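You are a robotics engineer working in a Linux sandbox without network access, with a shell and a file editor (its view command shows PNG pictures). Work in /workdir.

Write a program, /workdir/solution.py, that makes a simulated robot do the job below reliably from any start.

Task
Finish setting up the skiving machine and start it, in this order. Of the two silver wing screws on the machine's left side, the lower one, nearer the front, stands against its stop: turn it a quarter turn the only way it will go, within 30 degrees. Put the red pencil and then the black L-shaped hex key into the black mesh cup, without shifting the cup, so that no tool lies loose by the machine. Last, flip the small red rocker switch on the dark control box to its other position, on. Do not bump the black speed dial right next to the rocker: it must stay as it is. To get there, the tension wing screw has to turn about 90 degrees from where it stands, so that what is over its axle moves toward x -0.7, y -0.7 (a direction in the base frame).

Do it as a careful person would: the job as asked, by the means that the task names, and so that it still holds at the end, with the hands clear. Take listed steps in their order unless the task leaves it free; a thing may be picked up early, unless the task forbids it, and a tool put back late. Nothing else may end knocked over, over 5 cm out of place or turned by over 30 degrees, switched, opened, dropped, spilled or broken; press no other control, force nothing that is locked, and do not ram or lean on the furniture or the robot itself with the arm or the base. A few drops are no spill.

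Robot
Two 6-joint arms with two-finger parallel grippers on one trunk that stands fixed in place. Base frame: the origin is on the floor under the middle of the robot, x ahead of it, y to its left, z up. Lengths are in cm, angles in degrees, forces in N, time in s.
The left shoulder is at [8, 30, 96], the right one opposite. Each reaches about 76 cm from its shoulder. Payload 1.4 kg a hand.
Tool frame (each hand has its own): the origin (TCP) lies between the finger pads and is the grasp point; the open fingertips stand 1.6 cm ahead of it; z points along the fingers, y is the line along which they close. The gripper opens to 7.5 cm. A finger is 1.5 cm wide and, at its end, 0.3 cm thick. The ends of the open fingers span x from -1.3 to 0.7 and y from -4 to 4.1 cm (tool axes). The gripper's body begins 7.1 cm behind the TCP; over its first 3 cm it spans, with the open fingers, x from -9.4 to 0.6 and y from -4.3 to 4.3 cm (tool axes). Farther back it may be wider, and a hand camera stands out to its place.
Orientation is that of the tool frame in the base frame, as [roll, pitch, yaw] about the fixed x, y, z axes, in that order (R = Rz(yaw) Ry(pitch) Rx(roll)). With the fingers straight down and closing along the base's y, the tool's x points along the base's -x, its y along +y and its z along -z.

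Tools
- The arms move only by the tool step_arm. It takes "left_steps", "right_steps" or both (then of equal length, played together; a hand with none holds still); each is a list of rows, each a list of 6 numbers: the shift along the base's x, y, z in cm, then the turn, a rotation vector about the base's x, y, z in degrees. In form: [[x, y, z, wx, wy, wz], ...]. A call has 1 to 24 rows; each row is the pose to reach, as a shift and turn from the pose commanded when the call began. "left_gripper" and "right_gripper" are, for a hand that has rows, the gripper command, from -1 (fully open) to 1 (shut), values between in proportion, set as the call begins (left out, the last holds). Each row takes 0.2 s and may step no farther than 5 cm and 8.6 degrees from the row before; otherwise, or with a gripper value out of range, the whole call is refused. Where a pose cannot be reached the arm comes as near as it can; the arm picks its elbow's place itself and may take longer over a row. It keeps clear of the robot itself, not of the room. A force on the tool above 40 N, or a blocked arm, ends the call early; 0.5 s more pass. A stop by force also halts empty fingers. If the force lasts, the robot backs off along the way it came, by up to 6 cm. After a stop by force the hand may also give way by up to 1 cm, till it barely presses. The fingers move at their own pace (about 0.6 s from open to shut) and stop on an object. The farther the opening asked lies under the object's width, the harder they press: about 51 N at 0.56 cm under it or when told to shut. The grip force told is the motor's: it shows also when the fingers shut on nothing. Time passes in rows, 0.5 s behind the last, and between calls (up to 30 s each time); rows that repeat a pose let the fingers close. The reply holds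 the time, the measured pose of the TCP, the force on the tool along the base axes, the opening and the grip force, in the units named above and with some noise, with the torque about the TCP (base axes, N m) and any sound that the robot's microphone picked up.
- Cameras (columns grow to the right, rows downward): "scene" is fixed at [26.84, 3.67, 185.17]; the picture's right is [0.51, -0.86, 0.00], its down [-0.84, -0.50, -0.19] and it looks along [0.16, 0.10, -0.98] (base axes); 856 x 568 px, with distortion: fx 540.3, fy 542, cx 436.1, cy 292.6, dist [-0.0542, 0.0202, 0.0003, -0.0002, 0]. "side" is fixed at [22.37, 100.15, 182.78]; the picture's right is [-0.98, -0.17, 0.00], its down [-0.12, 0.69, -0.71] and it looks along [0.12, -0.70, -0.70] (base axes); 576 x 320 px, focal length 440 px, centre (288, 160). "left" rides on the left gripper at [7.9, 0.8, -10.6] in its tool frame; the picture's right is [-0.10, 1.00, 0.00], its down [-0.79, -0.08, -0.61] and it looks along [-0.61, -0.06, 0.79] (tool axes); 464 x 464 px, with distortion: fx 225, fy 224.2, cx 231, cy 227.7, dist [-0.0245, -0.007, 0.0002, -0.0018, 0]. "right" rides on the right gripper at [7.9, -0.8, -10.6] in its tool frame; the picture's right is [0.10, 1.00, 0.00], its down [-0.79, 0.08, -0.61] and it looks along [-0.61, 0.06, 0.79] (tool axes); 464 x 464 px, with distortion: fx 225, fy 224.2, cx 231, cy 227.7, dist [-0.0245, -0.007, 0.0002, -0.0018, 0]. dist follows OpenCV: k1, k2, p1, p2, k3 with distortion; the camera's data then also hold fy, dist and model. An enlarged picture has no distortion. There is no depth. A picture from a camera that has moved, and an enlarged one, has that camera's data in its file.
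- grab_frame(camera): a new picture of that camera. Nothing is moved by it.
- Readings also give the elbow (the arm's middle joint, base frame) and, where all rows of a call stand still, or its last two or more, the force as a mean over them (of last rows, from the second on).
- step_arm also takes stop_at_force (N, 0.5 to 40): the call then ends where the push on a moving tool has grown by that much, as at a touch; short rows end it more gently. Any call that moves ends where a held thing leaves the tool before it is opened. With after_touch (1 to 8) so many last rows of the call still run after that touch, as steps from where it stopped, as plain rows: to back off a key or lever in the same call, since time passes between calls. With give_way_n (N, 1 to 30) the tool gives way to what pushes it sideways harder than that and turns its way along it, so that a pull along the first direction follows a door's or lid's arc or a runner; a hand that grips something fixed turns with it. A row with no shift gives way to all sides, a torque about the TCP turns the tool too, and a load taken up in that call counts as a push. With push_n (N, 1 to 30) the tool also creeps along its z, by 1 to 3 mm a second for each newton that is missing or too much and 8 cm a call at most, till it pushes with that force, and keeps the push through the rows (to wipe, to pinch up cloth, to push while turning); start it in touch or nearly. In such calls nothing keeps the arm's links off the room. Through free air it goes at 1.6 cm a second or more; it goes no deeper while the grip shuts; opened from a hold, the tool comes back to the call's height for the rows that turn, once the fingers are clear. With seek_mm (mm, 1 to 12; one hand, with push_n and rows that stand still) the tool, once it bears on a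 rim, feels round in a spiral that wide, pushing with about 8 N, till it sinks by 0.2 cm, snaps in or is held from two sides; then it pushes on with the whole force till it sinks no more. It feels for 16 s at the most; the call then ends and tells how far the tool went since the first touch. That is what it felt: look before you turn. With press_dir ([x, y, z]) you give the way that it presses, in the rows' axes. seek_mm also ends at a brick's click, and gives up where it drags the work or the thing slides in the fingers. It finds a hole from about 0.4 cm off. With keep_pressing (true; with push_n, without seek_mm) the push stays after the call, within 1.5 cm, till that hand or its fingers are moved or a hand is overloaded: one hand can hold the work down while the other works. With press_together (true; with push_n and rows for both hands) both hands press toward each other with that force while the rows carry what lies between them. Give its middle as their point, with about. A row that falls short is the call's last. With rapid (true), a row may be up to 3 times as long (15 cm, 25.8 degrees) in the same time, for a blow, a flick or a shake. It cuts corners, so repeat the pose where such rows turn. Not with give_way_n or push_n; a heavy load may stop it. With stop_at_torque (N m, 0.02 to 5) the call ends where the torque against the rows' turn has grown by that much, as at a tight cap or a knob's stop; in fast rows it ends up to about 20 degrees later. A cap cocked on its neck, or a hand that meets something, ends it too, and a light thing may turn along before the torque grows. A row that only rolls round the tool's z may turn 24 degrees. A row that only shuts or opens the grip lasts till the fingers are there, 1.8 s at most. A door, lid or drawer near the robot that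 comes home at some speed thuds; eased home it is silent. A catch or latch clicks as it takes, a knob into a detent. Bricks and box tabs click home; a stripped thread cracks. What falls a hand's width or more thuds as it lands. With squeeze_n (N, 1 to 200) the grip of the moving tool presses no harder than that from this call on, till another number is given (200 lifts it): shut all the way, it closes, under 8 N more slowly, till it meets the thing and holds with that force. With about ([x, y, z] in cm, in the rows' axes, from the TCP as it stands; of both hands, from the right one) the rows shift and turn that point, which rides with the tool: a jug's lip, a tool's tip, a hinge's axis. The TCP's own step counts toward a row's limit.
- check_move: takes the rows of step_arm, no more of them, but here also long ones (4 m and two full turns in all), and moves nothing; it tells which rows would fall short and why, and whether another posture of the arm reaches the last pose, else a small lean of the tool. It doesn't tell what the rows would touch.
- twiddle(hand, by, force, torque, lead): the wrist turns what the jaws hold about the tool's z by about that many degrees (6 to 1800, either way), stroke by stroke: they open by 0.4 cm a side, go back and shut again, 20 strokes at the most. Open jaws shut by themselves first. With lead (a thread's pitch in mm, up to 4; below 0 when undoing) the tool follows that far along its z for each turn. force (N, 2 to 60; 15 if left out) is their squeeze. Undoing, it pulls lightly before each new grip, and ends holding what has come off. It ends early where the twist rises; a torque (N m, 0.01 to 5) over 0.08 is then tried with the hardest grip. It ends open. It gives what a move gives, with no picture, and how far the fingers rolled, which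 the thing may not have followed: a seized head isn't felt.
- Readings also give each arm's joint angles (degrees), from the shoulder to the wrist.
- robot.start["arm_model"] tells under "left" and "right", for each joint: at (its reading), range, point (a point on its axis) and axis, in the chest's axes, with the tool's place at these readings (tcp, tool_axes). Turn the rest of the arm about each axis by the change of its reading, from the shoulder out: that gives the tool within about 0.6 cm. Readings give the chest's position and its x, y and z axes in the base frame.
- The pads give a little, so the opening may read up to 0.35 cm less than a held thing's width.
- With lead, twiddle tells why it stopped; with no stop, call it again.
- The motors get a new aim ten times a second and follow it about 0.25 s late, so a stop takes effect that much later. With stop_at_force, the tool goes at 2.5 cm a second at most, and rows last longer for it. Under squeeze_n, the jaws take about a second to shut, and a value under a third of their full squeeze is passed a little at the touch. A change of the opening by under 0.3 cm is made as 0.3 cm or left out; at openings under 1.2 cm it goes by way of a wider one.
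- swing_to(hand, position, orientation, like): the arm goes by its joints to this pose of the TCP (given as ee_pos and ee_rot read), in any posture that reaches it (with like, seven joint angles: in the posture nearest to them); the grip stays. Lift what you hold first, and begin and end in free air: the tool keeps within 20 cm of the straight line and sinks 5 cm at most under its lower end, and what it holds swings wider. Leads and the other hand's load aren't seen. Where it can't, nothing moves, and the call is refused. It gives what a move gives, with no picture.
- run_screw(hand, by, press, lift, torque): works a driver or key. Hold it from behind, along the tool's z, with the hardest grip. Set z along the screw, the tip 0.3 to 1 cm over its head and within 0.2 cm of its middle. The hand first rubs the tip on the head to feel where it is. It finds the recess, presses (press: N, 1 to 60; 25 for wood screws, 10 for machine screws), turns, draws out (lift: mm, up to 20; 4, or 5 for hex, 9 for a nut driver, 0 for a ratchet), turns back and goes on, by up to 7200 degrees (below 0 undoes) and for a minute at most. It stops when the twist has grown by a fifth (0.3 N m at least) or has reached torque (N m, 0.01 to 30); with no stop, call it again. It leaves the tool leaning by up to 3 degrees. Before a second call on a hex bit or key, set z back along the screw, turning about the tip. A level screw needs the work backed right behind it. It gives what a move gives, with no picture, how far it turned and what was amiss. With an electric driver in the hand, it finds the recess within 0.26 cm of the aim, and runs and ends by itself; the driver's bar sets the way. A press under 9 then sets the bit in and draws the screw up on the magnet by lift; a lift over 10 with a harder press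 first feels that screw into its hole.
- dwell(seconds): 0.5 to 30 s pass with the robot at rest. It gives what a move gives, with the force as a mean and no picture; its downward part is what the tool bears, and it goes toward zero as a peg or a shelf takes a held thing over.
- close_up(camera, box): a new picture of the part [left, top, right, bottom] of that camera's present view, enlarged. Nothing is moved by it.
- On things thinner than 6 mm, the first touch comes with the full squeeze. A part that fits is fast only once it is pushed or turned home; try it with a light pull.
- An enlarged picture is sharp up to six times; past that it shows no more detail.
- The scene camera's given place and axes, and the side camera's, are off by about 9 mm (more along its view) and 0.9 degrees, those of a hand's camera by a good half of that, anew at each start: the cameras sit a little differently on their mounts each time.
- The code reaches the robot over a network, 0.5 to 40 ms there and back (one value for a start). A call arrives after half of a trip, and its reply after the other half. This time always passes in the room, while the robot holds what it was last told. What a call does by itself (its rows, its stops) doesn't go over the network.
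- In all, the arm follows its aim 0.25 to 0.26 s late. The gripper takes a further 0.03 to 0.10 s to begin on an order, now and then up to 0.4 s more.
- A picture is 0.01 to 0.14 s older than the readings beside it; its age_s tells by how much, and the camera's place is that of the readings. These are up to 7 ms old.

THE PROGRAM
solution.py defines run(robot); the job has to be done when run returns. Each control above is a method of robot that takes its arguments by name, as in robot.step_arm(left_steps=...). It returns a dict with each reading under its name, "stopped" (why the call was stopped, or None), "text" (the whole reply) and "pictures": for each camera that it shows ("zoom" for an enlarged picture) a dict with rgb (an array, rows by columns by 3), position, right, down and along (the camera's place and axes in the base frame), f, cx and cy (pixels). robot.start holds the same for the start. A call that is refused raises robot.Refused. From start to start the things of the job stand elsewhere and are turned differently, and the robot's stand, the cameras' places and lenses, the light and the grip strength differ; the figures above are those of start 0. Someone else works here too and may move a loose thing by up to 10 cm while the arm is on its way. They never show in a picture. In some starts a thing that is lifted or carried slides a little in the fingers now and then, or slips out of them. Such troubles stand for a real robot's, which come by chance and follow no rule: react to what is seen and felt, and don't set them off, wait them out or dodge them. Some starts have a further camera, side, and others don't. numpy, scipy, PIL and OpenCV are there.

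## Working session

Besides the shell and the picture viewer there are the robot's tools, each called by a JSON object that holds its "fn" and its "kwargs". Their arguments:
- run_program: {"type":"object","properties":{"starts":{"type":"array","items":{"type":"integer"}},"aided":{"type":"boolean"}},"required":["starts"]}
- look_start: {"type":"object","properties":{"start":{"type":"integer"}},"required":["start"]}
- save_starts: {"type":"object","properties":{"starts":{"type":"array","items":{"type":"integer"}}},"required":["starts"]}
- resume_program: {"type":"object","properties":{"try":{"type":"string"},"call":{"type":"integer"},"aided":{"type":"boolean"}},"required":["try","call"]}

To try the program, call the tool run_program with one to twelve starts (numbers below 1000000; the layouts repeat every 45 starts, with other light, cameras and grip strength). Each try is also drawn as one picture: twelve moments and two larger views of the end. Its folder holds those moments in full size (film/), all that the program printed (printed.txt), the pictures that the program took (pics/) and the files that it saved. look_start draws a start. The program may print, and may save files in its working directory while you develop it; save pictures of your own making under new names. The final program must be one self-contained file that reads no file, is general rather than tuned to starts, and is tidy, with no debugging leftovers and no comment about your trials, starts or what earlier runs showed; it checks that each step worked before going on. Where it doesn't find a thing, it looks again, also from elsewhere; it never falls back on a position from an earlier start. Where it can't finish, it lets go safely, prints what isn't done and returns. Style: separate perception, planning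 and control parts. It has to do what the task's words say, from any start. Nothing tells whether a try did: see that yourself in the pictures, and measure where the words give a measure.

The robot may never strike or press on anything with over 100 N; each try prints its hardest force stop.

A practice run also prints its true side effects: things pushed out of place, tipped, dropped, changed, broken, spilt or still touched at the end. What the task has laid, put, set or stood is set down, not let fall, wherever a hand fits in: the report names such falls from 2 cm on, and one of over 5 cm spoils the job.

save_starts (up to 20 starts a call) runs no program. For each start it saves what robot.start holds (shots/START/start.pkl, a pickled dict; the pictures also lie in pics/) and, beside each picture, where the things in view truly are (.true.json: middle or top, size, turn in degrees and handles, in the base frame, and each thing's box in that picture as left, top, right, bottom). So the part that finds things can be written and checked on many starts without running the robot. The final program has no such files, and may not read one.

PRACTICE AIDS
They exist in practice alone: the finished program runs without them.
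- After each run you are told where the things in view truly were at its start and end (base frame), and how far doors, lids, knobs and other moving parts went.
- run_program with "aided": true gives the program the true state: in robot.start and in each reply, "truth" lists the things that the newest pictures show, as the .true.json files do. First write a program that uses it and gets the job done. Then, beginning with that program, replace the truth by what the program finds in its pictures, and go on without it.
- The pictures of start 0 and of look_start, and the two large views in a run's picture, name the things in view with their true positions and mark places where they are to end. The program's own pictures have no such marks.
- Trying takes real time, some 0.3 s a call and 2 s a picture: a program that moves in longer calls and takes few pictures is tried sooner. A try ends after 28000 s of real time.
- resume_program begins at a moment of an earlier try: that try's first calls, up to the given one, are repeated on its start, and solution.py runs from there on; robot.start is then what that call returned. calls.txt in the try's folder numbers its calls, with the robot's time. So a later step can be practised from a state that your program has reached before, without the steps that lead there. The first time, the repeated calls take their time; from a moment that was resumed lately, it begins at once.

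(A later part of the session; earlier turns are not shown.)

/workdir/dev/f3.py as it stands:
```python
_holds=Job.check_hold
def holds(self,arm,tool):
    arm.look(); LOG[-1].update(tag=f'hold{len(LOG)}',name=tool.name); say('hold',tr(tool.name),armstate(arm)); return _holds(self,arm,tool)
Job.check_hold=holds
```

```bash
cd /workdir && wc -l src/*.py dev/harness.py dev/f3.py && cat src/a_geometry.py src/b0_models.py
```

```text
  212 src/a_geometry.py
  105 src/b0_models.py
  461 src/b_perception.py
  324 src/c_planning.py
  153 src/d_control.py
  548 src/e_job.py
   96 dev/harness.py
    4 dev/f3.py
 1903 total
"""Finishes setting up the skiving machine and starts it.

The left hand turns the tension wing screw, the pencil and the hex key are put
into the mesh cup, and the rocker is pressed to ON. Everything is found with
the hand cameras, and looked at again from close by before it is touched.

Lengths are in cm and angles in degrees. A pose is a 4 x 4 matrix, and most
functions also take stacks of poses.
"""
import itertools
from collections import namedtuple
from contextlib import suppress
from functools import cached_property, partial

import cv2
import numpy as np
from scipy.optimize import least_squares
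from scipy.spatial.transform import Rotation


class Failure(Exception):
    """A step of the job cannot be completed."""


class Setback(Failure):
    """An attempt has gone wrong, and another may be made."""


# =============================================================================
# Geometry and kinematics
# =============================================================================

X, Y, Z = np.eye(3)
RANDOM = np.random.default_rng(0)


def shift(offset):
    offset = np.asarray(offset, float)
    pose = np.tile(np.eye(4), offset.shape[:-1] + (1, 1))
    pose[..., :3, 3] = offset
    return pose


def turn(axis, angle=1.0):
    """The rotation by the rotation vector axis * angle."""
    vector = np.asarray(axis, float) * np.asarray(angle, float)[..., None]
    pose = shift(np.zeros_like(vector))
    matrices = Rotation.from_rotvec(vector.reshape(-1, 3), degrees=True).as_matrix()
    pose[..., :3, :3] = matrices.reshape(vector.shape[:-1] + (3, 3))
    return pose


def rotation_vector(pose):
    return Rotation.from_matrix(pose[..., :3, :3]).as_rotvec(degrees=True)


def disturbance(values):
    """The pose for six values: a shift and a rotation vector."""
    return shift(values[..., :3]) @ turn(values[..., 3:])


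def scatter(count, spreads):
    """Random disturbances, of about those six sizes and many of them smaller."""
    return disturbance(RANDOM.normal(size=(count, 6)) * spreads * RANDOM.uniform(0.3, 1.3, (count, 1)))


def six_values(pose):
    return np.concatenate([origin(pose), rotation_vector(pose)], axis=-1)


def inverse(pose):
    return np.linalg.inv(pose)


def origin(pose):
    return pose[..., :3, 3]


def transform(pose, points):
    """Points given in the frame of a pose (or of each of a stack), in the parent frame."""
    points = np.asarray(points, float)
    if points.ndim == 1:
        return pose[..., :3, :3] @ points + origin(pose)
    return points @ np.swapaxes(pose[..., :3, :3], -1, -2) + pose[..., None, :3, 3]


def length(vectors):
    return np.linalg.norm(vectors, axis=-1)


def unit(vectors):
    return vectors / np.maximum(length(vectors), 1e-9)[..., None]


def heading(vector):
    return np.degrees(np.arctan2(vector[..., 1], vector[..., 0]))


def wrapped(angle, period=360):
    return (angle + period / 2) % period - period / 2


def combinations(*values):
    """One array per argument; together they run through all combinations."""
    return [grid.ravel() for grid in np.meshgrid(*values, indexing="ij")]


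def attitude(azimuth, dip, roll):
    """The fingers point along azimuth, dip below level; at roll 0 the camera hangs underneath."""
    return turn(Z, azimuth) @ turn(Y, 90 + np.asarray(dip)) @ turn(Z, roll)


def upright(pose, height=0.0):
    """The pose set level, with the point at that height over its origin kept in place."""
    return shift(transform(pose, height * Z) - height * Z) @ turn(Z, heading(pose[:3, 0]))


def between(start, end, fractions):
    """Poses on the straight way from start to end."""
    fractions = np.asarray(fractions, float)
    poses = turn(rotation_vector(end @ inverse(start)), fractions) @ start
    poses[..., :3, 3] = origin(start) + fractions[..., None] * (origin(end) - origin(start))
    return poses


def pose_distance(a, b):
    """The greater of the shift between poses and their turn, with 2 degrees counted as 1 cm."""
    return np.maximum(length(origin(a) - origin(b)), length(rotation_vector(b @ inverse(a))) / 2)


class Kinematics:
    """One arm: base yaw, shoulder, elbow, wrist pitch, wrist yaw and wrist roll."""

    SHOULDER_OFFSET, UPPER_ARM, FOREARM, FOREARM_BEND, WRIST = 2.0, 26.4, 25.22, 13.76, 7.4
    TOOL = np.array([4.4, 0.0, 16.63])
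    LOWEST = np.array([-148, -88, 22, -88, 2, -118])
    HIGHEST = np.array([173, 118, 175, 88, 178, 118])
    STIFFNESS = np.array([8000, 8000, 8000, 1000, 1000, 1000])  # N cm per radian

    def __init__(self, hand):
        self.side = 1 if hand == "left" else -1
        self.base = np.array([6.0, 30.0 * self.side, 96.0])
        self.camera = np.array([7.9, 0.8 * self.side, -10.6])
        self.offsets = np.zeros(6)  # true joint angles less those that the motors read

    def links(self, joints):
        """The poses of the upper arm, the forearm, the wrist and the tool."""
        yaw, shoulder, elbow, pitch, sideways, roll = np.moveaxis(np.asarray(joints, float), -1, 0)
        upper = (shift(self.base) @ turn(Z, -self.side * yaw)
                 @ shift(self.SHOULDER_OFFSET * X) @ turn(Y, shoulder))
        fore = upper @ shift(self.UPPER_ARM * Z) @ turn(Y, elbow)
        wrist = fore @ shift(transform(turn(Y, -self.FOREARM_BEND), self.FOREARM * Z)) @ turn(Y, pitch)
        tool = (wrist @ shift(self.WRIST * Z) @ turn(X, -self.side * (sideways - 90))
                @ turn(Z, -self.side * roll) @ shift(self.TOOL))
        return upper, fore, wrist, tool

    def tool(self, joints):
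        return self.links(joints)[-1]

    def joints(self, poses):
        """The joint angles for tool poses; a pose out of reach gives an elbow below its limit."""
        centre = transform(poses, -self.TOOL) - self.base
        yaw = heading(centre)
        local = turn(Z, -yaw) @ poses
        sideways = np.degrees(np.arcsin(np.clip(local[..., 1, 2], -1, 1)))
        total = np.arctan2(local[..., 0, 2], local[..., 2, 2]) % (2 * np.pi)
        roll = heading((turn(X, sideways) @ turn(Y, -np.degrees(total)) @ local)[..., 0])
        out = length(centre[..., :2]) - self.SHOULDER_OFFSET - self.WRIST * np.sin(total)
        up = centre[..., 2] - self.WRIST * np.cos(total)
        first, second = self.UPPER_ARM, self.FOREARM
        bend = np.arccos(np.clip((out**2 + up**2 - first**2 - second**2) / (2 * first * second), -1, 1))
        lean = np.arctan2(out, up) - np.arctan2(second * np.sin(bend), first + second * np.cos(bend))
        shoulder, elbow = np.degrees(lean), np.degrees(bend) + self.FOREARM_BEND
        pitch = wrapped(np.degrees(total) - shoulder - elbow)
        return np.stack([-self.side * yaw, shoulder, elbow, pitch,
                         90 + self.side * sideways, -self.side * roll], axis=-1)

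    def slack(self, joints):
        """How far the joint nearest to a limit is from it."""
        lowest, highest = self.LOWEST + np.maximum(self.offsets, 0), self.HIGHEST + np.minimum(self.offsets, 0)
        return np.minimum(joints - lowest, highest - joints).min(axis=-1)

    def lead(self, joints, point, force):
        """How far the soft joints must be commanded ahead for a point of the hand to push with a force."""
        nudge = 0.01
        moves = transform(self.tool(joints + nudge * np.eye(6)), point) - transform(self.tool(joints), point)
        return np.degrees(moves @ force / np.radians(nudge) / self.STIFFNESS)

    def offset(self, poses, offsets):
        """Where tool poses come to lie when the joints are changed by offsets."""
        return self.tool(self.joints(poses) + offsets)

    def hand_balls(self, opening):
        """Balls (x, y, z, radius) that cover the gripper and its camera, in the tool frame."""
        finger = [(0.35, 0.15, 1.3, 0.35), (-0.3, 0.15, 1.3, 0.35), (0.2, 0.25, 0.2, 0.5), (-1.3, 0.25, 0.2, 0.5)]
        finger += [(x, 0.35, -1.4, 0.7) for x in (0.0, -1.4, -2.8)]
        finger += [(x, 0.7, -3.3, 1.0) for x in (-0.2, -2.3, -4.4)]
        finger += [(x, 1.1, -5.8, 1.45) for x in (-0.5, -3.1, -5.7, -8.3)]
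        balls = [(x, side * (opening / 2 + y), z, r) for x, y, z, r in finger for side in (1, -1)]
        balls += [(x, y, -7.8, 1.2) for x in (-0.2, -3.0, -5.8, -8.6) for y in (-3.5, 0.0, 3.5)]
        balls += [(-4.4, 0.0, z, 3.2) for z in (-10.6, -13.6, -16.6)] + [(-8.2, 0.0, -9.6, 1.8)]
        balls += [(x, 0.1 * x * self.side, -12.1, r) for x, r in ((0.5, 1.0), (3.0, 1.0), (5.5, 1.0), (8.9, 1.9))]
        return np.array(balls)

    def balls(self, joints, hand_balls):
        """The centres and radii of balls that cover the forearm, the wrist and the hand."""
        _, fore, wrist, tool = self.links(joints)
        on_fore = np.array([(-6.0, 0.0, z, 4.0) for z in (3, 8, 13, 18, 22)])
        on_wrist = np.array([(0, 0, 0, 4.0), (-4, 0, 3, 3.5), (-4, 0, 7.4, 3.7), (-7.5, 0, 7.4, 3.7)])
        parts = ((fore, on_fore), (wrist, on_wrist), (tool, hand_balls))
        centres = np.concatenate([transform(pose, part[:, :3]) for pose, part in parts], axis=-2)
        return centres, np.concatenate([part[:, 3] for _, part in parts])


# =============================================================================
# The shapes of the things
# =============================================================================

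BENCH = 78.0

# The machine's frame has its origin on the tension screw's axle, x toward the back and y to the left.
# Each of its edges is given by two ends (in 0.1 mm); seen from the first, the brighter side is on the right.
MACHINE_EDGES = np.array("""
-1203  -192  221 -1434  -171   27    -795  -183  542  -671  -184  546    -204  -185 -480   -29  -183 -481
  -42  -204  329   -41  -165   38       7  -158 -536  -199  -171 -531      38  -179  186    32  -217  410
-1604  -443 -459 -1624  -222 -516   -1154  -168 -489  -924  -336 -484    -941  -344 -469 -1090  -253 -473
 -932  -329 -524  -769  -381 -521    -909  -274  507 -1031  -280  397    -885  -320  545  -751  -321  554
 -836  -348   26  -833  -350 -265    -836  -334  193  -835  -334   56    -834  -349 -223  -829  -354 -451
 -727  -363 -528  -903  -323 -533    -712  -393 -481  -435  -380 -485    -495  -385 -476  -320  -313 -479
 -384  -378 -464  -579  -411 -464    -370  -362 -492  -229  -196 -479    -241  -181 -527  -430  -363 -542
  -47  -267  236   -48  -238  -61     -43  -291  514   -45  -211  378     -43  -473  625   -45  -274  509
   27  -197 -477   136  -278 -474      31  -254  484    26  -394  603     123  -266 -473   208  -431 -468
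-1426  -456 -487 -1618  -394 -478    -989  -496 -315  -982  -491   81    -651  -437 -341  -654  -434  188
 -640  -487  489   -65  -487  479    -582  -410 -466  -766  -404 -465    -502  -498  696  -369  -503  657
 -236  -485  639  -769  -491  616      12  -485  726   -72  -485  643     127  -456  104   135  -505 -113
  129  -521 -235   135  -551 -442     167  -455  263   167  -456  118     194  -485  545   406  -488  586
  221  -487  730     9  -488  723     250  -490  309   591  -489  312     268  -486  738   754  -484  740
  476  -478  342   278  -511  359     585  -591 -432   815  -590 -428     827  -601 -520   535  -597 -525
-1487  -530 -499 -1462  -953 -511     -96  -788 -458  -331  -790 -460     -92  -475  668   -77  -794  664
   18  -792  738    15  -497  736     128  -641  -45   130  -644 -360     177  -788 -455    12  -784 -455
  740  -495  758   744  -817  757    -929  -870 2039  -454  -975 2107    -502  -838  833    50  -838  833
 -497 -1022 2098  -953  -911 2029     -26  -840  830   462  -847  824   -1416 -1812 -490 -1425  -464 -492
 -680 -1108 1268  -501 -1112  880    -674 -1095 1915  -655 -1098 1449    -430 -1264 2331  -295 -1040 2334
 -705 -1216 1608  -703 -1386 1619    -705 -1445 1548  -708 -1141 1547    -704 -1363 1780  -703 -1229 1777
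 -703 -1218 1678  -703 -1411 1682    -666 -1357 1283  -653 -1098 1279    -593 -1472 2242  -597 -1109 2242
-1568 -1442 -526 -1551 -1662 -552   -1455 -1268 -511 -1447 -1873 -513   -1266 -1705  131 -1268 -1206  130
-1211 -1155  142 -1204 -1730  142    -695 -1468 1846  -699 -1463 1545    -655 -1519 1449  -666 -1516 1865
 -352 -1521 2266  -663 -1501 2221    -324 -1534 2337  -434 -1293 2330    -266 -1723  724  -284 -1278  738
 -233 -1578 2330  -452 -1355 2335   -1245 -1727  169 -1065 -1728  562   -1188 -1726  390  -906 -1729  686
-1005 -1728  629  -406 -1728  828    -666 -1725  739  -221 -1731  735   -1538 -2013  -53 -1542 -1827 -133
-1450 -1866  -72 -1458 -2045  -40     302 -1965 1450   332 -2012 1076   -1584 -2566  -66 -1568 -2405 -154
-1456 -2716 -504 -1456 -3118 -497   -1284 -2964   27 -1280 -2972 -272     872 -2381  753   871 -3649  764
-1416 -3836 -475 -1413 -2770 -484   -1291 -3374 -101 -1277 -3170 -100   -1281 -2979 -266 -1280 -3652 -263
-1273 -3661   18 -1277 -2938   19   -1463 -3449 -494 -1462 -3861 -491   -1276 -3663 -268 -1285 -3660   30
-1241 -3790  280 -1280 -3790 -261    -934 -3783  697 -1208 -3789  393     819 -3778  774  -772 -3782  757
""".split(), float).reshape(-1, 2, 3) / 100
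AXLE_HEIGHT = 5.3
MACHINE_MIDDLE = np.array([-4.0, -14.0, 5.0])
COLLAR, COLLAR_WIDTH = np.array([0.0, -0.26, 0.0]), 1.9
WING_SIDE = np.array([[(0.21, 0.55, 0.45), (0.21, 0.9, 0.85)], [(0.21, 0.9, 0.85), (0.21, 0.95, 1.2)]])
WING_EDGES = np.vstack([WING_SIDE[:, ::way] * (x, 1, z) for way, x, z in itertools.product((1, -1), repeat=3)])


def closed(corners):
    """The edges of a polygon."""
    return np.stack([corners, np.roll(corners, -1, axis=0)], axis=1)


def circle(radius, height, count=24):
    return transform(turn(Z, np.arange(count) * 360 / count), (radius, 0, height))


def rectangle(x0, x1, y0, y1, z):
    return np.array([(x0, y0, z), (x1, y0, z), (x1, y1, z), (x0, y1, z)], float)


# The frames of the cup and of the control box lie on the bench: under the cup's middle, and under
# the rocker's pivot with x toward ON.
CUP_HEIGHT, CUP_RADIUS, CUP_BORE, CUP_FLOOR = 9.8, 4.0, 3.7, 0.3
CUP_RIM = np.vstack([circle(CUP_RADIUS, 9.68), circle(CUP_RADIUS - 0.03, CUP_HEIGHT)])
CUP_BASE = np.vstack([circle(CUP_RADIUS, 0.0), circle(CUP_RADIUS, 0.9)])
CUP_WALL = np.vstack([circle(3.85, 1.0), circle(3.85, 9.0)])
CUP_BODY = np.vstack([circle(CUP_RADIUS, CUP_HEIGHT), circle(CUP_RADIUS, 9.05), circle(3.95, 0.0)])
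CUP_MOUTH = closed(circle(CUP_BORE, 9.47)[::-1])
CUP_RINGS = np.vstack([closed(circle(CUP_RADIUS, 9.7)), closed(circle(CUP_RADIUS, 0.4)), CUP_MOUTH])

BOX_CORNERS = np.vstack([rectangle(-3.62, 4.8, -8.87, 3.1, z) for z in (0.2, 4.25)]
                        + [rectangle(-3.4, 4.6, -8.65, 2.9, 4.55)])
DIAL = np.array([-0.1, -5.1, 6.5])
ROCKER_PIVOT = np.array([0.0, 0.0, 4.9])
ROCKER_FACE = rectangle(-1.9, 1.9, -1.05, 1.05, 0.55)[::-1]
ROCKER_BODY = np.vstack([ROCKER_FACE, ROCKER_FACE - 0.65 * Z])
OFF, ON = -9, 9


def rocked(points, tilt):
    """Points of the rocker, in the frame of the box."""
    return transform(shift(ROCKER_PIVOT) @ turn(Y, tilt), points)


# A tool's frame is in the middle of its shaft, with x along it. Its body runs along the axes; it shows
# as a thin stroke of its colour along the strokes, and not along the gaps. A hold is a place (x, y) and
# the way that the hand's camera faces; the cup holds leave a long end free on the camera's side.
Tool = namedtuple("Tool", "name radius colour axes strokes gaps cup_holds other_holds")
PENCIL = Tool("pencil", 0.38, "redness",
              axes=np.array([[(-8.6, 0, 0), (8.6, 0, 0)]]),
              strokes=np.array([[(-6.4, 0, 0), (0, 0, 0)], [(0, 0, 0), (6.4, 0, 0)]]),
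              gaps=np.array([[(-10.5, 0, 0), (-8.9, 0, 0)], [(8.9, 0, 0), (10.5, 0, 0)]]),
              cup_holds=[(-3.0, 0, 0), (3.0, 0, 180)],
              other_holds=list(itertools.product((0, -3, 3, -6, 6), [0], (0, 180))))
KEY = Tool("hex key", 0.24, "darkness",
           axes=np.array([[(-4.65, 0, 0), (4.6, 0, 0)], [(4.6, 0, 0), (4.6, 3.35, 0)]]),
           strokes=np.array([[(-4.5, 0, 0), (-0.4, 0, 0)], [(-0.4, 0, 0), (3.9, 0, 0)], [(4.6, 0.7, 0), (4.6, 3.1, 0)]]),
           gaps=np.array([[(-6.2, 0, 0), (-5.0, 0, 0)], [(5.3, 0, 0), (6.5, 0, 0)],
                          [(4.6, 3.7, 0), (4.6, 4.9, 0)], [(4.6, -1.9, 0), (4.6, -0.7, 0)]]),
           cup_holds=[(-3.5, 0, 0)],
           other_holds=[*itertools.product((0, 2.2, -3.5), [0], (0, 180)), (4.6, 2.4, 90), (4.6, 2.4, -90)])
```

```bash
cd /workdir && cat src/e_job.py
```

```text
# =============================================================================
# The job
# =============================================================================

# How a thing is searched for and confirmed, the height of its middle, a radius that takes it in,
# and the part of the bench (in the machine's frame) where the search for it begins.
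Thing = namedtuple("Thing", "name search confirm height radius first_spot")
CUP = Thing("cup", search_cup, confirm_cup, 6, 10, (-42, -35))
CONTROL_BOX = Thing("control box", search_box, confirm_box, 3, 12, (-25, -50))

# The grip on a tool, where the tool lay, and its pose in the hand.
Hold = namedtuple("Hold", "grip lying held")


def lying(tool):
    radius = np.abs(tool.gaps).max() + 3
    return Thing(tool.name, partial(search_tool, tool), partial(confirm_tool, tool), 0, radius, (-42, -10))


class Job:
    """The steps of the job, and what has been seen so far."""

    PARKED = np.array([-20.0, -10, 68, 78, 90, 0])
    LOOKOUT = np.array([0.0, 12, 46, 78, 90, 0])
    # Views of the machine: target, azimuth (both in its frame), dip, distance and radius.
    LEFT_VIEWS = (((-4, -14, 5), -25, 35, 45, 28), ((-4, -4, 2), -45, 30, 30, 17))
    RIGHT_VIEWS = (((-6, -20, 5), 25, 35, 65, 28), ((-8, -20, 3), 10, 45, 35, 24), ((-8, -20, 5), 45, 25, 45, 26))

    def __init__(self, robot):
        readings = dict(robot.start)
        self.left, self.right = self.arms = [Arm(robot, hand, readings) for hand in ("left", "right")]
        self.calibration = None
        self.seen = {}  # the last known poses of things, by name
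        self.in_cup = []  # blocks for what stands in the cup, in its frame
        self.hold = None  # how the tool in hand was taken

    # --- Getting about ---

    @property
    def machine(self):
        return self.calibration.machine

    @property
    def cup(self):
        return self.seen[CUP.name]

    @property
    def control_box(self):
        return self.seen[CONTROL_BOX.name]

    def cup_contents(self):
        return [block._replace(pose=self.cup @ block.pose) for block in self.in_cup]

    def standing_things(self):
        return [tube(self.cup, CUP_BORE, CUP_RADIUS, CUP_HEIGHT), *self.cup_contents(),
                *control_box_blocks(self.control_box)]

    def nearest_arm(self, point):
        return min(self.arms, key=lambda arm: length(point - arm.kinematics.base))

    def space(self, arm, blocks=None, opening=None, loaded=True, machine=None):
        """The room that an arm has; without blocks given, it keeps above all that may stand on the bench."""
        other = self.right if arm is self.left else self.left
        machine = self.machine if machine is None else machine
        fixed = SURROUNDINGS + arm_blocks(other.kinematics, self.PARKED) + machine_blocks(machine)
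        if blocks is None:
            blocks = [box(machine, -100, -20, -100, 5, -AXLE_HEIGHT, 4.7), *self.cup_contents()]
        balls = arm.kinematics.hand_balls(arm.opening if opening is None else opening)
        return Space(arm.kinematics, np.vstack([balls, arm.load]) if loaded else balls, fixed + blocks)

    def travel(self, arm, joints):
        """Takes an arm to joint angles on a free way, with the other arm parked."""
        for each, goal in [(other, self.PARKED) for other in self.arms if other is not arm] + [(arm, joints)]:
            if each is arm or np.abs(each.joints - goal).max() > 10:
                each.anchor()
                route = self.space(each).route(each.joints, goal, 2.5)
                if route is None:
                    raise Setback(f"the {each.hand} arm has no free way")
                for waypoint in route:
                    each.swing(waypoint)

    def face(self, arm, target, azimuth, dip, distance, margin=3):
        """Points an arm's camera at target. Returns whether that could be done."""
        joints = plan_view(self.space(arm), arm.joints, target, azimuth, dip, distance, margin)
        if joints is not None:
            with suppress(Setback):
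                self.travel(arm, joints)
                return True
        return False

    def back_off(self, arm, offset):
        """Moves a hand straight by offset, as far as it reaches and keeps clear of the robot and the machine."""
        poses = shift(np.outer(np.linspace(0, 1, 20), offset)) @ arm.aim
        _, slack, clearance = self.space(arm, [], loaded=False).rate(poses)
        free = np.cumprod((slack[1:] > min(1, slack[0])) & (clearance[1:] > min(1, clearance[0] - 0.1))).sum()
        if free:
            with suppress(Setback):
                arm.follow([poses[free]])

    def rise(self, arm, height):
        """Lifts a hand until the fingertips, and what they hold, are at a height over the bench."""
        lowest = transform(arm.pose, np.vstack([FINGERTIP, arm.load[:, :3]]))[:, 2].min()
        if lowest < BENCH + height:
            self.back_off(arm, (BENCH + height - lowest) * Z)

    def stand_clear(self):
        for arm in self.arms:
            with suppress(Failure):
                if self.calibration:
                    self.rise(arm, 12)
                    self.travel(arm, self.PARKED)
                else:
                    arm.swing(self.PARKED)

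    # --- Finding the machine, and calibrating the arms on it ---

    def get_ready(self):
        for arm in self.arms:
            arm.move_by(7 * Z, step=3, opening=arm.FULL_OPENING)
            arm.swing(self.PARKED)
        self.find_machine()
        self.calibrate(self.left, self.LEFT_VIEWS)

    def find_machine(self):
        arm = self.left
        for yaw in (-20, 30, -50, 5, 55, -35, 18):
            arm.swing(np.array([yaw, *self.LOOKOUT[1:]]))
            fit = search_machine([arm.look(), arm.look(transform(arm.pose, (-3, 0, 50)), 35)])
            if fit:
                level = shift([*origin(fit.pose)[:2], BENCH + AXLE_HEIGHT]) @ turn(Z, heading(fit.pose[:3, 0]))
                self.calibration = Calibration(self.arms, level)
                self.calibration.add(arm, fit)
                return
        raise Failure("the machine is nowhere to be seen")

    def sight_fingers(self, arm):
        picture = arm.look(transform(arm.pose, -1.5 * Z), 7.5, hide_fingers=False)
        fit = refind([(picture, finger_edges(arm.opening))], arm.pose, (0.45, 0.3))
        if fit.share > 0.5:
            self.calibration.add(arm, fit, of_fingers=True)

    def sight_machine(self, arm, target, radius, doubt):
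        """The machine's pose as the arm's camera sees it from where it is, or None."""
        views = [(picture, MACHINE_EDGES) for picture in (arm.look(target, radius), arm.look())]
        for scale in (1, 2):
            fit = refind(views, self.machine, scale * np.array(doubt))
            if is_sound(fit, 100, 0.47):
                self.calibration.add(arm, fit)
                return fit.pose
        return None

    def calibrate(self, arm, views):
        """Sights the machine from each of the views; where that fails, from beside them."""
        sightings = 0
        for aside, (target, azimuth, dip, distance, radius) in itertools.product((0, -15, 15), views):
            target = transform(self.machine, target)
            if self.face(arm, target, heading(self.machine[:3, 0]) + azimuth + aside, dip, distance, margin=5):
                self.sight_fingers(arm)
                sightings += self.sight_machine(arm, target, radius, (1.0, 2.5)) is not None
            if sightings == len(views):
                return
        raise Failure(f"the {arm.hand} hand's camera does not make out the machine")

    # --- The wing screw ---

    SCREW_OPENING = 4.6

    def look_at_wings(self):
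        """The angle of the screw's wings, seen along its axle."""
        arm = self.left
        for azimuth, dip in ((-85, 15), (-75, 10), (-95, 25), (-70, 25), (-85, 5)):
            if self.face(arm, origin(self.machine), heading(self.machine[:3, 0]) + azimuth, dip, 18):
                machine = self.sight_machine(arm, origin(self.machine), 8, (0.6, 1.2))
                angle = None if machine is None else read_wings(arm.look(origin(machine), 2.2), machine)
                if angle is not None:
                    return angle
        raise Failure("the wings of the screw are not made out")

    def plan_stroke(self, machine):
        stroke = plan_stroke(self.space(self.left, opening=self.SCREW_OPENING, machine=machine), machine)
        if stroke is None:
            raise Setback("the left hand has no room at the screw")
        return stroke

    def ratchet(self, angle):
        """Turns the screw by its collar, in as many equal strokes as the arm's reach calls for."""
        def pinch(tilt, back=0.0):
            return pinch_pose(machine, stroke.azimuth, tilt, back)

        def arc(start, end, step):
            arm.follow(list(pinch(np.linspace(start, end, 8)[1:])), step=step)
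            return end

        arm, machine = self.left, self.machine
        stroke = self.plan_stroke(machine)
        arm.grip(self.SCREW_OPENING)
        self.travel(arm, arm.kinematics.joints(pinch(stroke.middle, 4)))
        try:
            for back, doubt in ((1.5, (0.4, 0.8)), (0, (0.3, 0.6))):
                machine = self.sight_machine(arm, transform(machine, (-2, -2, 1)), 8, doubt)
                if machine is None:
                    raise Setback("the machine is not made out from close by")
                stroke = self.plan_stroke(machine)
                arm.follow([pinch(stroke.middle, back)], step=1)
            tilt = stroke.middle
            for start, end in share_out(angle, stroke):
                arc(tilt, start, 1.8)
                arm.grip(0, squeeze_n=15)
                arm.grip(0)
                if abs(arm.opening - COLLAR_WIDTH) > 0.4:
                    raise Setback("the fingers are not on the collar")
                tilt = arc(start, end, 1.2)
                arm.grip(self.SCREW_OPENING)
        finally:
            arm.grip(self.SCREW_OPENING)
            self.back_off(arm, -5 * arm.pose[:3, 2])
            arm.grip(arm.FULL_OPENING)

    def turn_screw(self):
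        """Turns the screw a quarter turn off its stop, going by what its wings show."""
        at_stop, missing = self.look_at_wings(), 90
        for _ in range(6):
            with suppress(Setback):
                self.ratchet(missing)
            missing = wrapped(at_stop + 75 - self.look_at_wings(), 180) + 15
            if abs(missing) <= 12:
                return
        if abs(missing) > 24:
            raise Failure(f"the wing screw stands {abs(missing):.0f} degrees off a quarter turn")

    # --- Finding the loose things ---

    SEARCH_SPOTS = ((-42, -10), (-25, -10), (-42, -35), (-25, -50), (-45, 20), (-45, -60))

    def survey(self):
        self.calibrate(self.right, self.RIGHT_VIEWS)
        self.locate(CONTROL_BOX)
        self.locate(CUP)

    def spot(self, arm, thing, expected=None):
        """Looks for a thing from where the arm is: where it is expected, else in all of the view."""
        def look(*where):
            picture = arm.look(*where)
            if thing.name == KEY.name:
                picture.hide(transform(self.cup, CUP_WALL * (1.2, 1.2, 1.15) - Z))
                picture.hide(transform(self.control_box, BOX_CORNERS))
            return picture

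        for is_search in (False, True):
            pose = thing.search(look(), self.machine) if is_search else expected
            if pose is not None:
                pose = thing.confirm(look(origin(pose) + thing.height * Z, thing.radius), pose)
            if pose is not None:
                self.seen[thing.name] = pose
                return pose
        return None

    def inspect(self, thing, arm=None, sides=(0, 50, -50)):
        """Looks from close by at where a thing was last seen, and follows it if it has moved. Gives the arm, or None."""
        sides = list(sides)
        for _ in range(6):
            expected = self.seen[thing.name]
            target = origin(expected) + thing.height * Z
            looker = arm or self.nearest_arm(target)
            if self.face(looker, target, heading(target - looker.kinematics.base) + sides[0], 62, 24):
                pose = self.spot(looker, thing, expected)
                if pose is not None and length(origin(pose) - origin(expected)) < 2.5:
                    return looker
                if pose is not None:
                    continue
            sides.pop(0)
            if not sides:
                break
        return None

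    def search(self, thing):
        """Looks for a thing, if need be all over the bench and from several sides. Gives the arm that sees it, or None."""
        arm = thing.name in self.seen and self.inspect(thing)
        spots = sorted(self.SEARCH_SPOTS, key=lambda spot: length(np.subtract(spot, thing.first_spot)))
        for aside, (x, y) in itertools.product((0, 50, -50), spots):
            if arm:
                break
            target = transform(self.machine, (x, y, -AXLE_HEIGHT))
            looker = self.nearest_arm(target)
            if self.face(looker, target, heading(target - looker.kinematics.base) + aside, 62, 36):
                arm = self.spot(looker, thing) is not None and self.inspect(thing)
        return arm or None

    def locate(self, thing):
        arm = self.search(thing)
        if arm is None:
            raise Failure(f"the {thing.name} is nowhere to be seen")
        return arm

    def look_into_cup(self, tool, arm=None):
        """Whether a tool is in the cup. It is looked into from two sides at least, which tells how the pencil leans."""
        views, leaning, is_seen = [], None, False
        for side in (-35, 35, 95, -95, 0, 150):
            looker = self.inspect(CUP, arm, [side])
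            if looker:
                views.append((looker.look(origin(self.cup) + 8 * Z, 11), self.cup))
                leaning = find_leaning_pencil(views)
                is_seen = leaning is not None if tool is PENCIL else is_seen or shows_key_in(*views[-1])
            if is_seen and len(views) > 1:
                break
        self.in_cup = [] if leaning is None else tool_blocks(PENCIL, leaning)
        return is_seen

    # --- Putting the tools away ---

    PICKING_OPENING, RELEASE_OPENING, HOVER = 3.2, 2.4, 11

    def plan_insertion(self, arm, tool, held):
        """The pencil is to lean across the arms' way and away from the rocker, which leaves room for what follows."""
        ways = np.array([origin(self.cup) - each.kinematics.base for each in self.arms])
        across = unit(np.cross(Z, (1 / length(ways) ** 3) @ ways))
        away = np.sign(across @ (origin(self.cup) - origin(self.control_box)))
        space = self.space(arm, self.standing_things(), self.RELEASE_OPENING, loaded=False)
        return plan_insertion(space, self.cup, self.cup_contents(), tool_balls(tool, held), 15 * away * across * (tool is PENCIL))

    def plan_handling(self, tool):
        def insertion_cost(arm, held):
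            insertion = self.plan_insertion(arm, tool, held)
            return insertion.cost if insertion else np.inf

        pose, blocks = self.seen[tool.name], self.standing_things()
        spaces = {arm: self.space(arm, blocks, self.PICKING_OPENING) for arm in self.arms}
        return plan_handling(spaces, tool, pose, insertion_cost, free_places(self.machine, tool, pose, blocks))

    def come_down(self, arm, pose):
        """Lowers the fingertips onto the bench at pose."""
        arm.follow([shift(2.5 * Z) @ pose])
        arm.settle(pose, level=True)
        for _ in range(3):
            arm.feel((pose[2, 3] - 2.0 - arm.pose[2, 3]) * Z, 6)
            if arm.pose[2, 3] < pose[2, 3] + 1.2:
                return
        raise Setback("the fingers do not get down to the bench")

    def pick_up(self, arm, tool, grip):
        """Takes a tool off the bench, looking at it twice on the way down."""
        def over(height):
            return shift(height * Z) @ grasp_poses(tool, self.seen[tool.name], grip)

        def look_again(leeway):
            expected = self.seen[tool.name]
            pose = self.spot(arm, lying(tool), expected)
            if pose is None or pose_distance(pose, expected) > 4 or length(origin(pose) - origin(expected)) > leeway:
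                raise Setback(f"the {tool.name} is not where it was")
            space = self.space(arm, self.standing_things(), self.PICKING_OPENING)
            if grasp_costs(space, tool, pose, grip[None]) == np.inf:
                raise Setback(f"the {arm.hand} hand has no room at the {tool.name}")

        self.travel(arm, arm.kinematics.joints(over(self.HOVER)))
        look_again(4)
        arm.follow([over(4.5)], opening=self.PICKING_OPENING)
        look_again(1.5)
        self.come_down(arm, over(0))
        arm.grip(0, press=0.7, squeeze_n=40)
        self.hold = Hold(grip, self.seen[tool.name], held_pose(tool, self.seen[tool.name], grip))
        arm.load = tool_balls(tool, self.hold.held)
        self.check_hold(arm, tool)
        self.rise(arm, self.HOVER)
        self.check_hold(arm, tool)

    def holds(self, arm, tool):
        return len(arm.load) and 0.6 * tool.radius < arm.opening < 2 * tool.radius + 0.3

    def check_hold(self, arm, tool):
        if not self.holds(arm, tool):
            raise Setback(f"the {tool.name} is not between the fingers")

    def let_go(self, arm, back=0.0):
        """Opens the fingers a little, and draws them back and up."""
        arm.grip(self.RELEASE_OPENING)
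        arm.load = np.empty((0, 4))
        if back:
            self.back_off(arm, back * unit(Z - arm.pose[:3, 2]))
        self.rise(arm, 16)
        arm.grip(arm.FULL_OPENING)

    def lay_down(self, arm, tool, place):
        pose = place @ inverse(self.hold.held)
        self.travel(arm, arm.kinematics.joints(shift(self.HOVER * Z) @ pose))
        self.check_hold(arm, tool)
        self.come_down(arm, pose)
        self.seen[tool.name] = place
        self.let_go(arm)

    def lay_back(self, arm, tool):
        """Lays a held tool where it was taken from, or else at a free place near that."""
        blocks, (grip, taken_at, _) = self.standing_things(), self.hold
        places = np.vstack([taken_at[None], free_places(self.machine, tool, taken_at, blocks)])
        space = self.space(arm, blocks, self.RELEASE_OPENING, loaded=False)
        costs = grasp_costs(space, tool, places, grip * (1, 1, 1, 1, 0, 1)) + pose_distance(places, taken_at) / 30
        balls = tool_balls(tool, taken_at)
        costs[0] += 10 * (clearance_of(balls[:, :3], balls[:, 3], blocks) < 1)
        self.lay_down(arm, tool, places[np.argmin(costs)])

    def lower_into_cup(self, arm, tool, is_checked):
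        """Brings a held tool down to the cup's floor. Returns False if the cup is missed on the way."""
        insertion = self.plan_insertion(arm, tool, self.hold.held)
        if insertion is None:
            raise Setback(f"the {arm.hand} hand has no way into the cup")
        self.travel(arm, arm.kinematics.joints(shift(insertion.rise * Z) @ insertion.pose))
        for height in (insertion.rise, 7.5, 4, 0):
            goal = shift(height * Z) @ insertion.pose
            if height < insertion.rise:
                arm.move_by((goal[2, 3] - arm.pose[2, 3]) * Z, step=1)
            arm.settle(goal, tolerance=0.3, tries=3, level=height > 0)
            self.check_hold(arm, tool)
            if is_checked and misses_cup(arm.look(), self.cup):
                return False
        return True

    def insert(self, arm, tool):
        """Lets a held tool go inside the cup. If the cup is missed, it is looked at from above again."""
        doubted = None
        for _ in range(4):
            last_seen = self.cup
            if not self.inspect(CUP, arm):
                raise Setback("the cup is not where it was")
            if self.in_cup and pose_distance(last_seen, self.cup) > 3:
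                self.look_into_cup(PENCIL, arm)
            self.check_hold(arm, tool)
            has_stayed = doubted is not None and pose_distance(doubted, self.cup) < 1.2
            if self.lower_into_cup(arm, tool, is_checked=not has_stayed):
                self.let_go(arm, back=4)
                self.in_cup = [ANYWHERE_IN_CUP]
                return
            doubted = self.cup
            self.rise(arm, 12)
        raise Setback("the cup does not stay in its place")

    def recover(self, arm, tool):
        """Gets a hand clear after a setback; what it still holds is laid back on the bench. Returns whether it was."""
        for _ in range(3):
            self.rise(arm, 12)
            if not self.holds(arm, tool):
                self.let_go(arm)
                return False
            with suppress(Setback):
                self.lay_back(arm, tool)
                return True
        raise Failure(f"the {tool.name} cannot be laid down again")

    def put_away(self, tool):
        """Gets a tool into the cup, turning it round on the bench first where that is handier."""
        was_let_go = False
        for _ in range(10):
            if not self.search(lying(tool)):
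                if was_let_go:
                    return
                raise Failure(f"the {tool.name} is nowhere to be seen")
            self.locate(CUP)
            arm, grip, place, cost = self.plan_handling(tool)
            if cost == np.inf:
                raise Failure(f"neither hand can take the {tool.name} to the cup")
            was_let_go = is_lifted = False
            try:
                self.pick_up(arm, tool, grip)
                if place is not None:
                    self.lay_down(arm, tool, place)
                    continue
                is_lifted = True
                self.insert(arm, tool)
                was_let_go = True
            except Setback as setback:
                say("setback", setback)
                if self.recover(arm, tool) or not is_lifted:
                    continue
            if self.look_into_cup(tool):
                return
        raise Failure(f"the {tool.name} does not get into the cup")

    # --- The rocker ---

    PRESS_POINT = np.array([1.25, 0.0, 5.7])
    PRESS_FORCES = (1, 2, 3, 4, 5, 6.5, 8, 10, 12, 15, 18, 22, 26)

    def plan_press(self, arm):
        cup = tube(self.cup, 0, CUP_RADIUS + 1.5, CUP_HEIGHT + 1.5)
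        return plan_press(self.space(arm, [cup, *self.standing_things()], 0), transform(self.control_box, self.PRESS_POINT))

    def press_rocker(self):
        """Presses on the rocker's ON half with shut fingers. Returns whether it clicked."""
        presses = {arm: self.plan_press(arm) for arm in self.arms}
        arm = min(presses, key=lambda arm: presses[arm].cost if presses[arm] else np.inf)
        press = self.inspect(CONTROL_BOX, arm) and self.plan_press(arm)
        if not press:
            raise Setback("neither hand can get at the rocker")
        on_box = inverse(self.control_box) @ press.pose
        arm.grip(0, squeeze_n=20)
        try:
            self.travel(arm, arm.kinematics.joints(shift(7 * Z) @ press.pose))
            for height in (3.5, 1.5):
                self.spot(arm, CONTROL_BOX, self.control_box)
                goal = self.control_box @ on_box
                if pose_distance(goal, press.pose) > 3:
                    raise Setback("the control box is not where it was")
                arm.follow([shift(height * Z) @ goal], step=1)
                arm.settle(goal, tolerance=0.2, level=True)
            return arm.press_down(arm.pose[2, 3] - goal[2, 3] + 0.5, self.PRESS_FORCES)
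        finally:
            self.rise(arm, 13)
            arm.grip(arm.FULL_OPENING)

    def look_at_rocker(self):
        """ON or OFF as seen from the side, or None."""
        pivot = transform(self.control_box, ROCKER_PIVOT)
        arm = self.nearest_arm(pivot)
        azimuths = heading(self.control_box[:3, 0]) + np.array([70, -70, 110, -110])
        for azimuth in azimuths[np.argsort(np.abs(wrapped(azimuths - heading(pivot - arm.kinematics.base))))]:
            if self.face(arm, pivot, azimuth, 45, 24) and self.spot(arm, CONTROL_BOX, self.control_box) is not None:
                state = read_rocker(arm.look(transform(self.control_box, ROCKER_PIVOT), 6), self.control_box)
                if state is not None:
                    return state
        return None

    def switch_on(self):
        if not self.in_cup and self.search(lying(PENCIL)):
            self.put_away(PENCIL)
        for _ in range(4):
            with suppress(Setback):
                has_clicked = self.press_rocker()
                state = self.look_at_rocker()
                if state == ON or state is None and has_clicked:
                    return
        raise Failure("the rocker does not go over")


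def run(robot):
    job = Job(robot)
    steps = [("turning the wing screw", [job.get_ready, job.turn_screw]),
             ("putting the pencil into the cup", [job.survey, partial(job.put_away, PENCIL)]),
             ("putting the hex key into the cup", [partial(job.put_away, KEY)]),
             ("switching the machine on", [job.switch_on])]
    try:
        while steps:
            for action in steps[0][1]:
                action()
            steps.pop(0)
        print("All done.")
    except (Failure, robot.Refused) as trouble:
        print(f"Stopped: {trouble}. Not done: {', '.join(name for name, _ in steps)}.")
    job.stand_clear()
```

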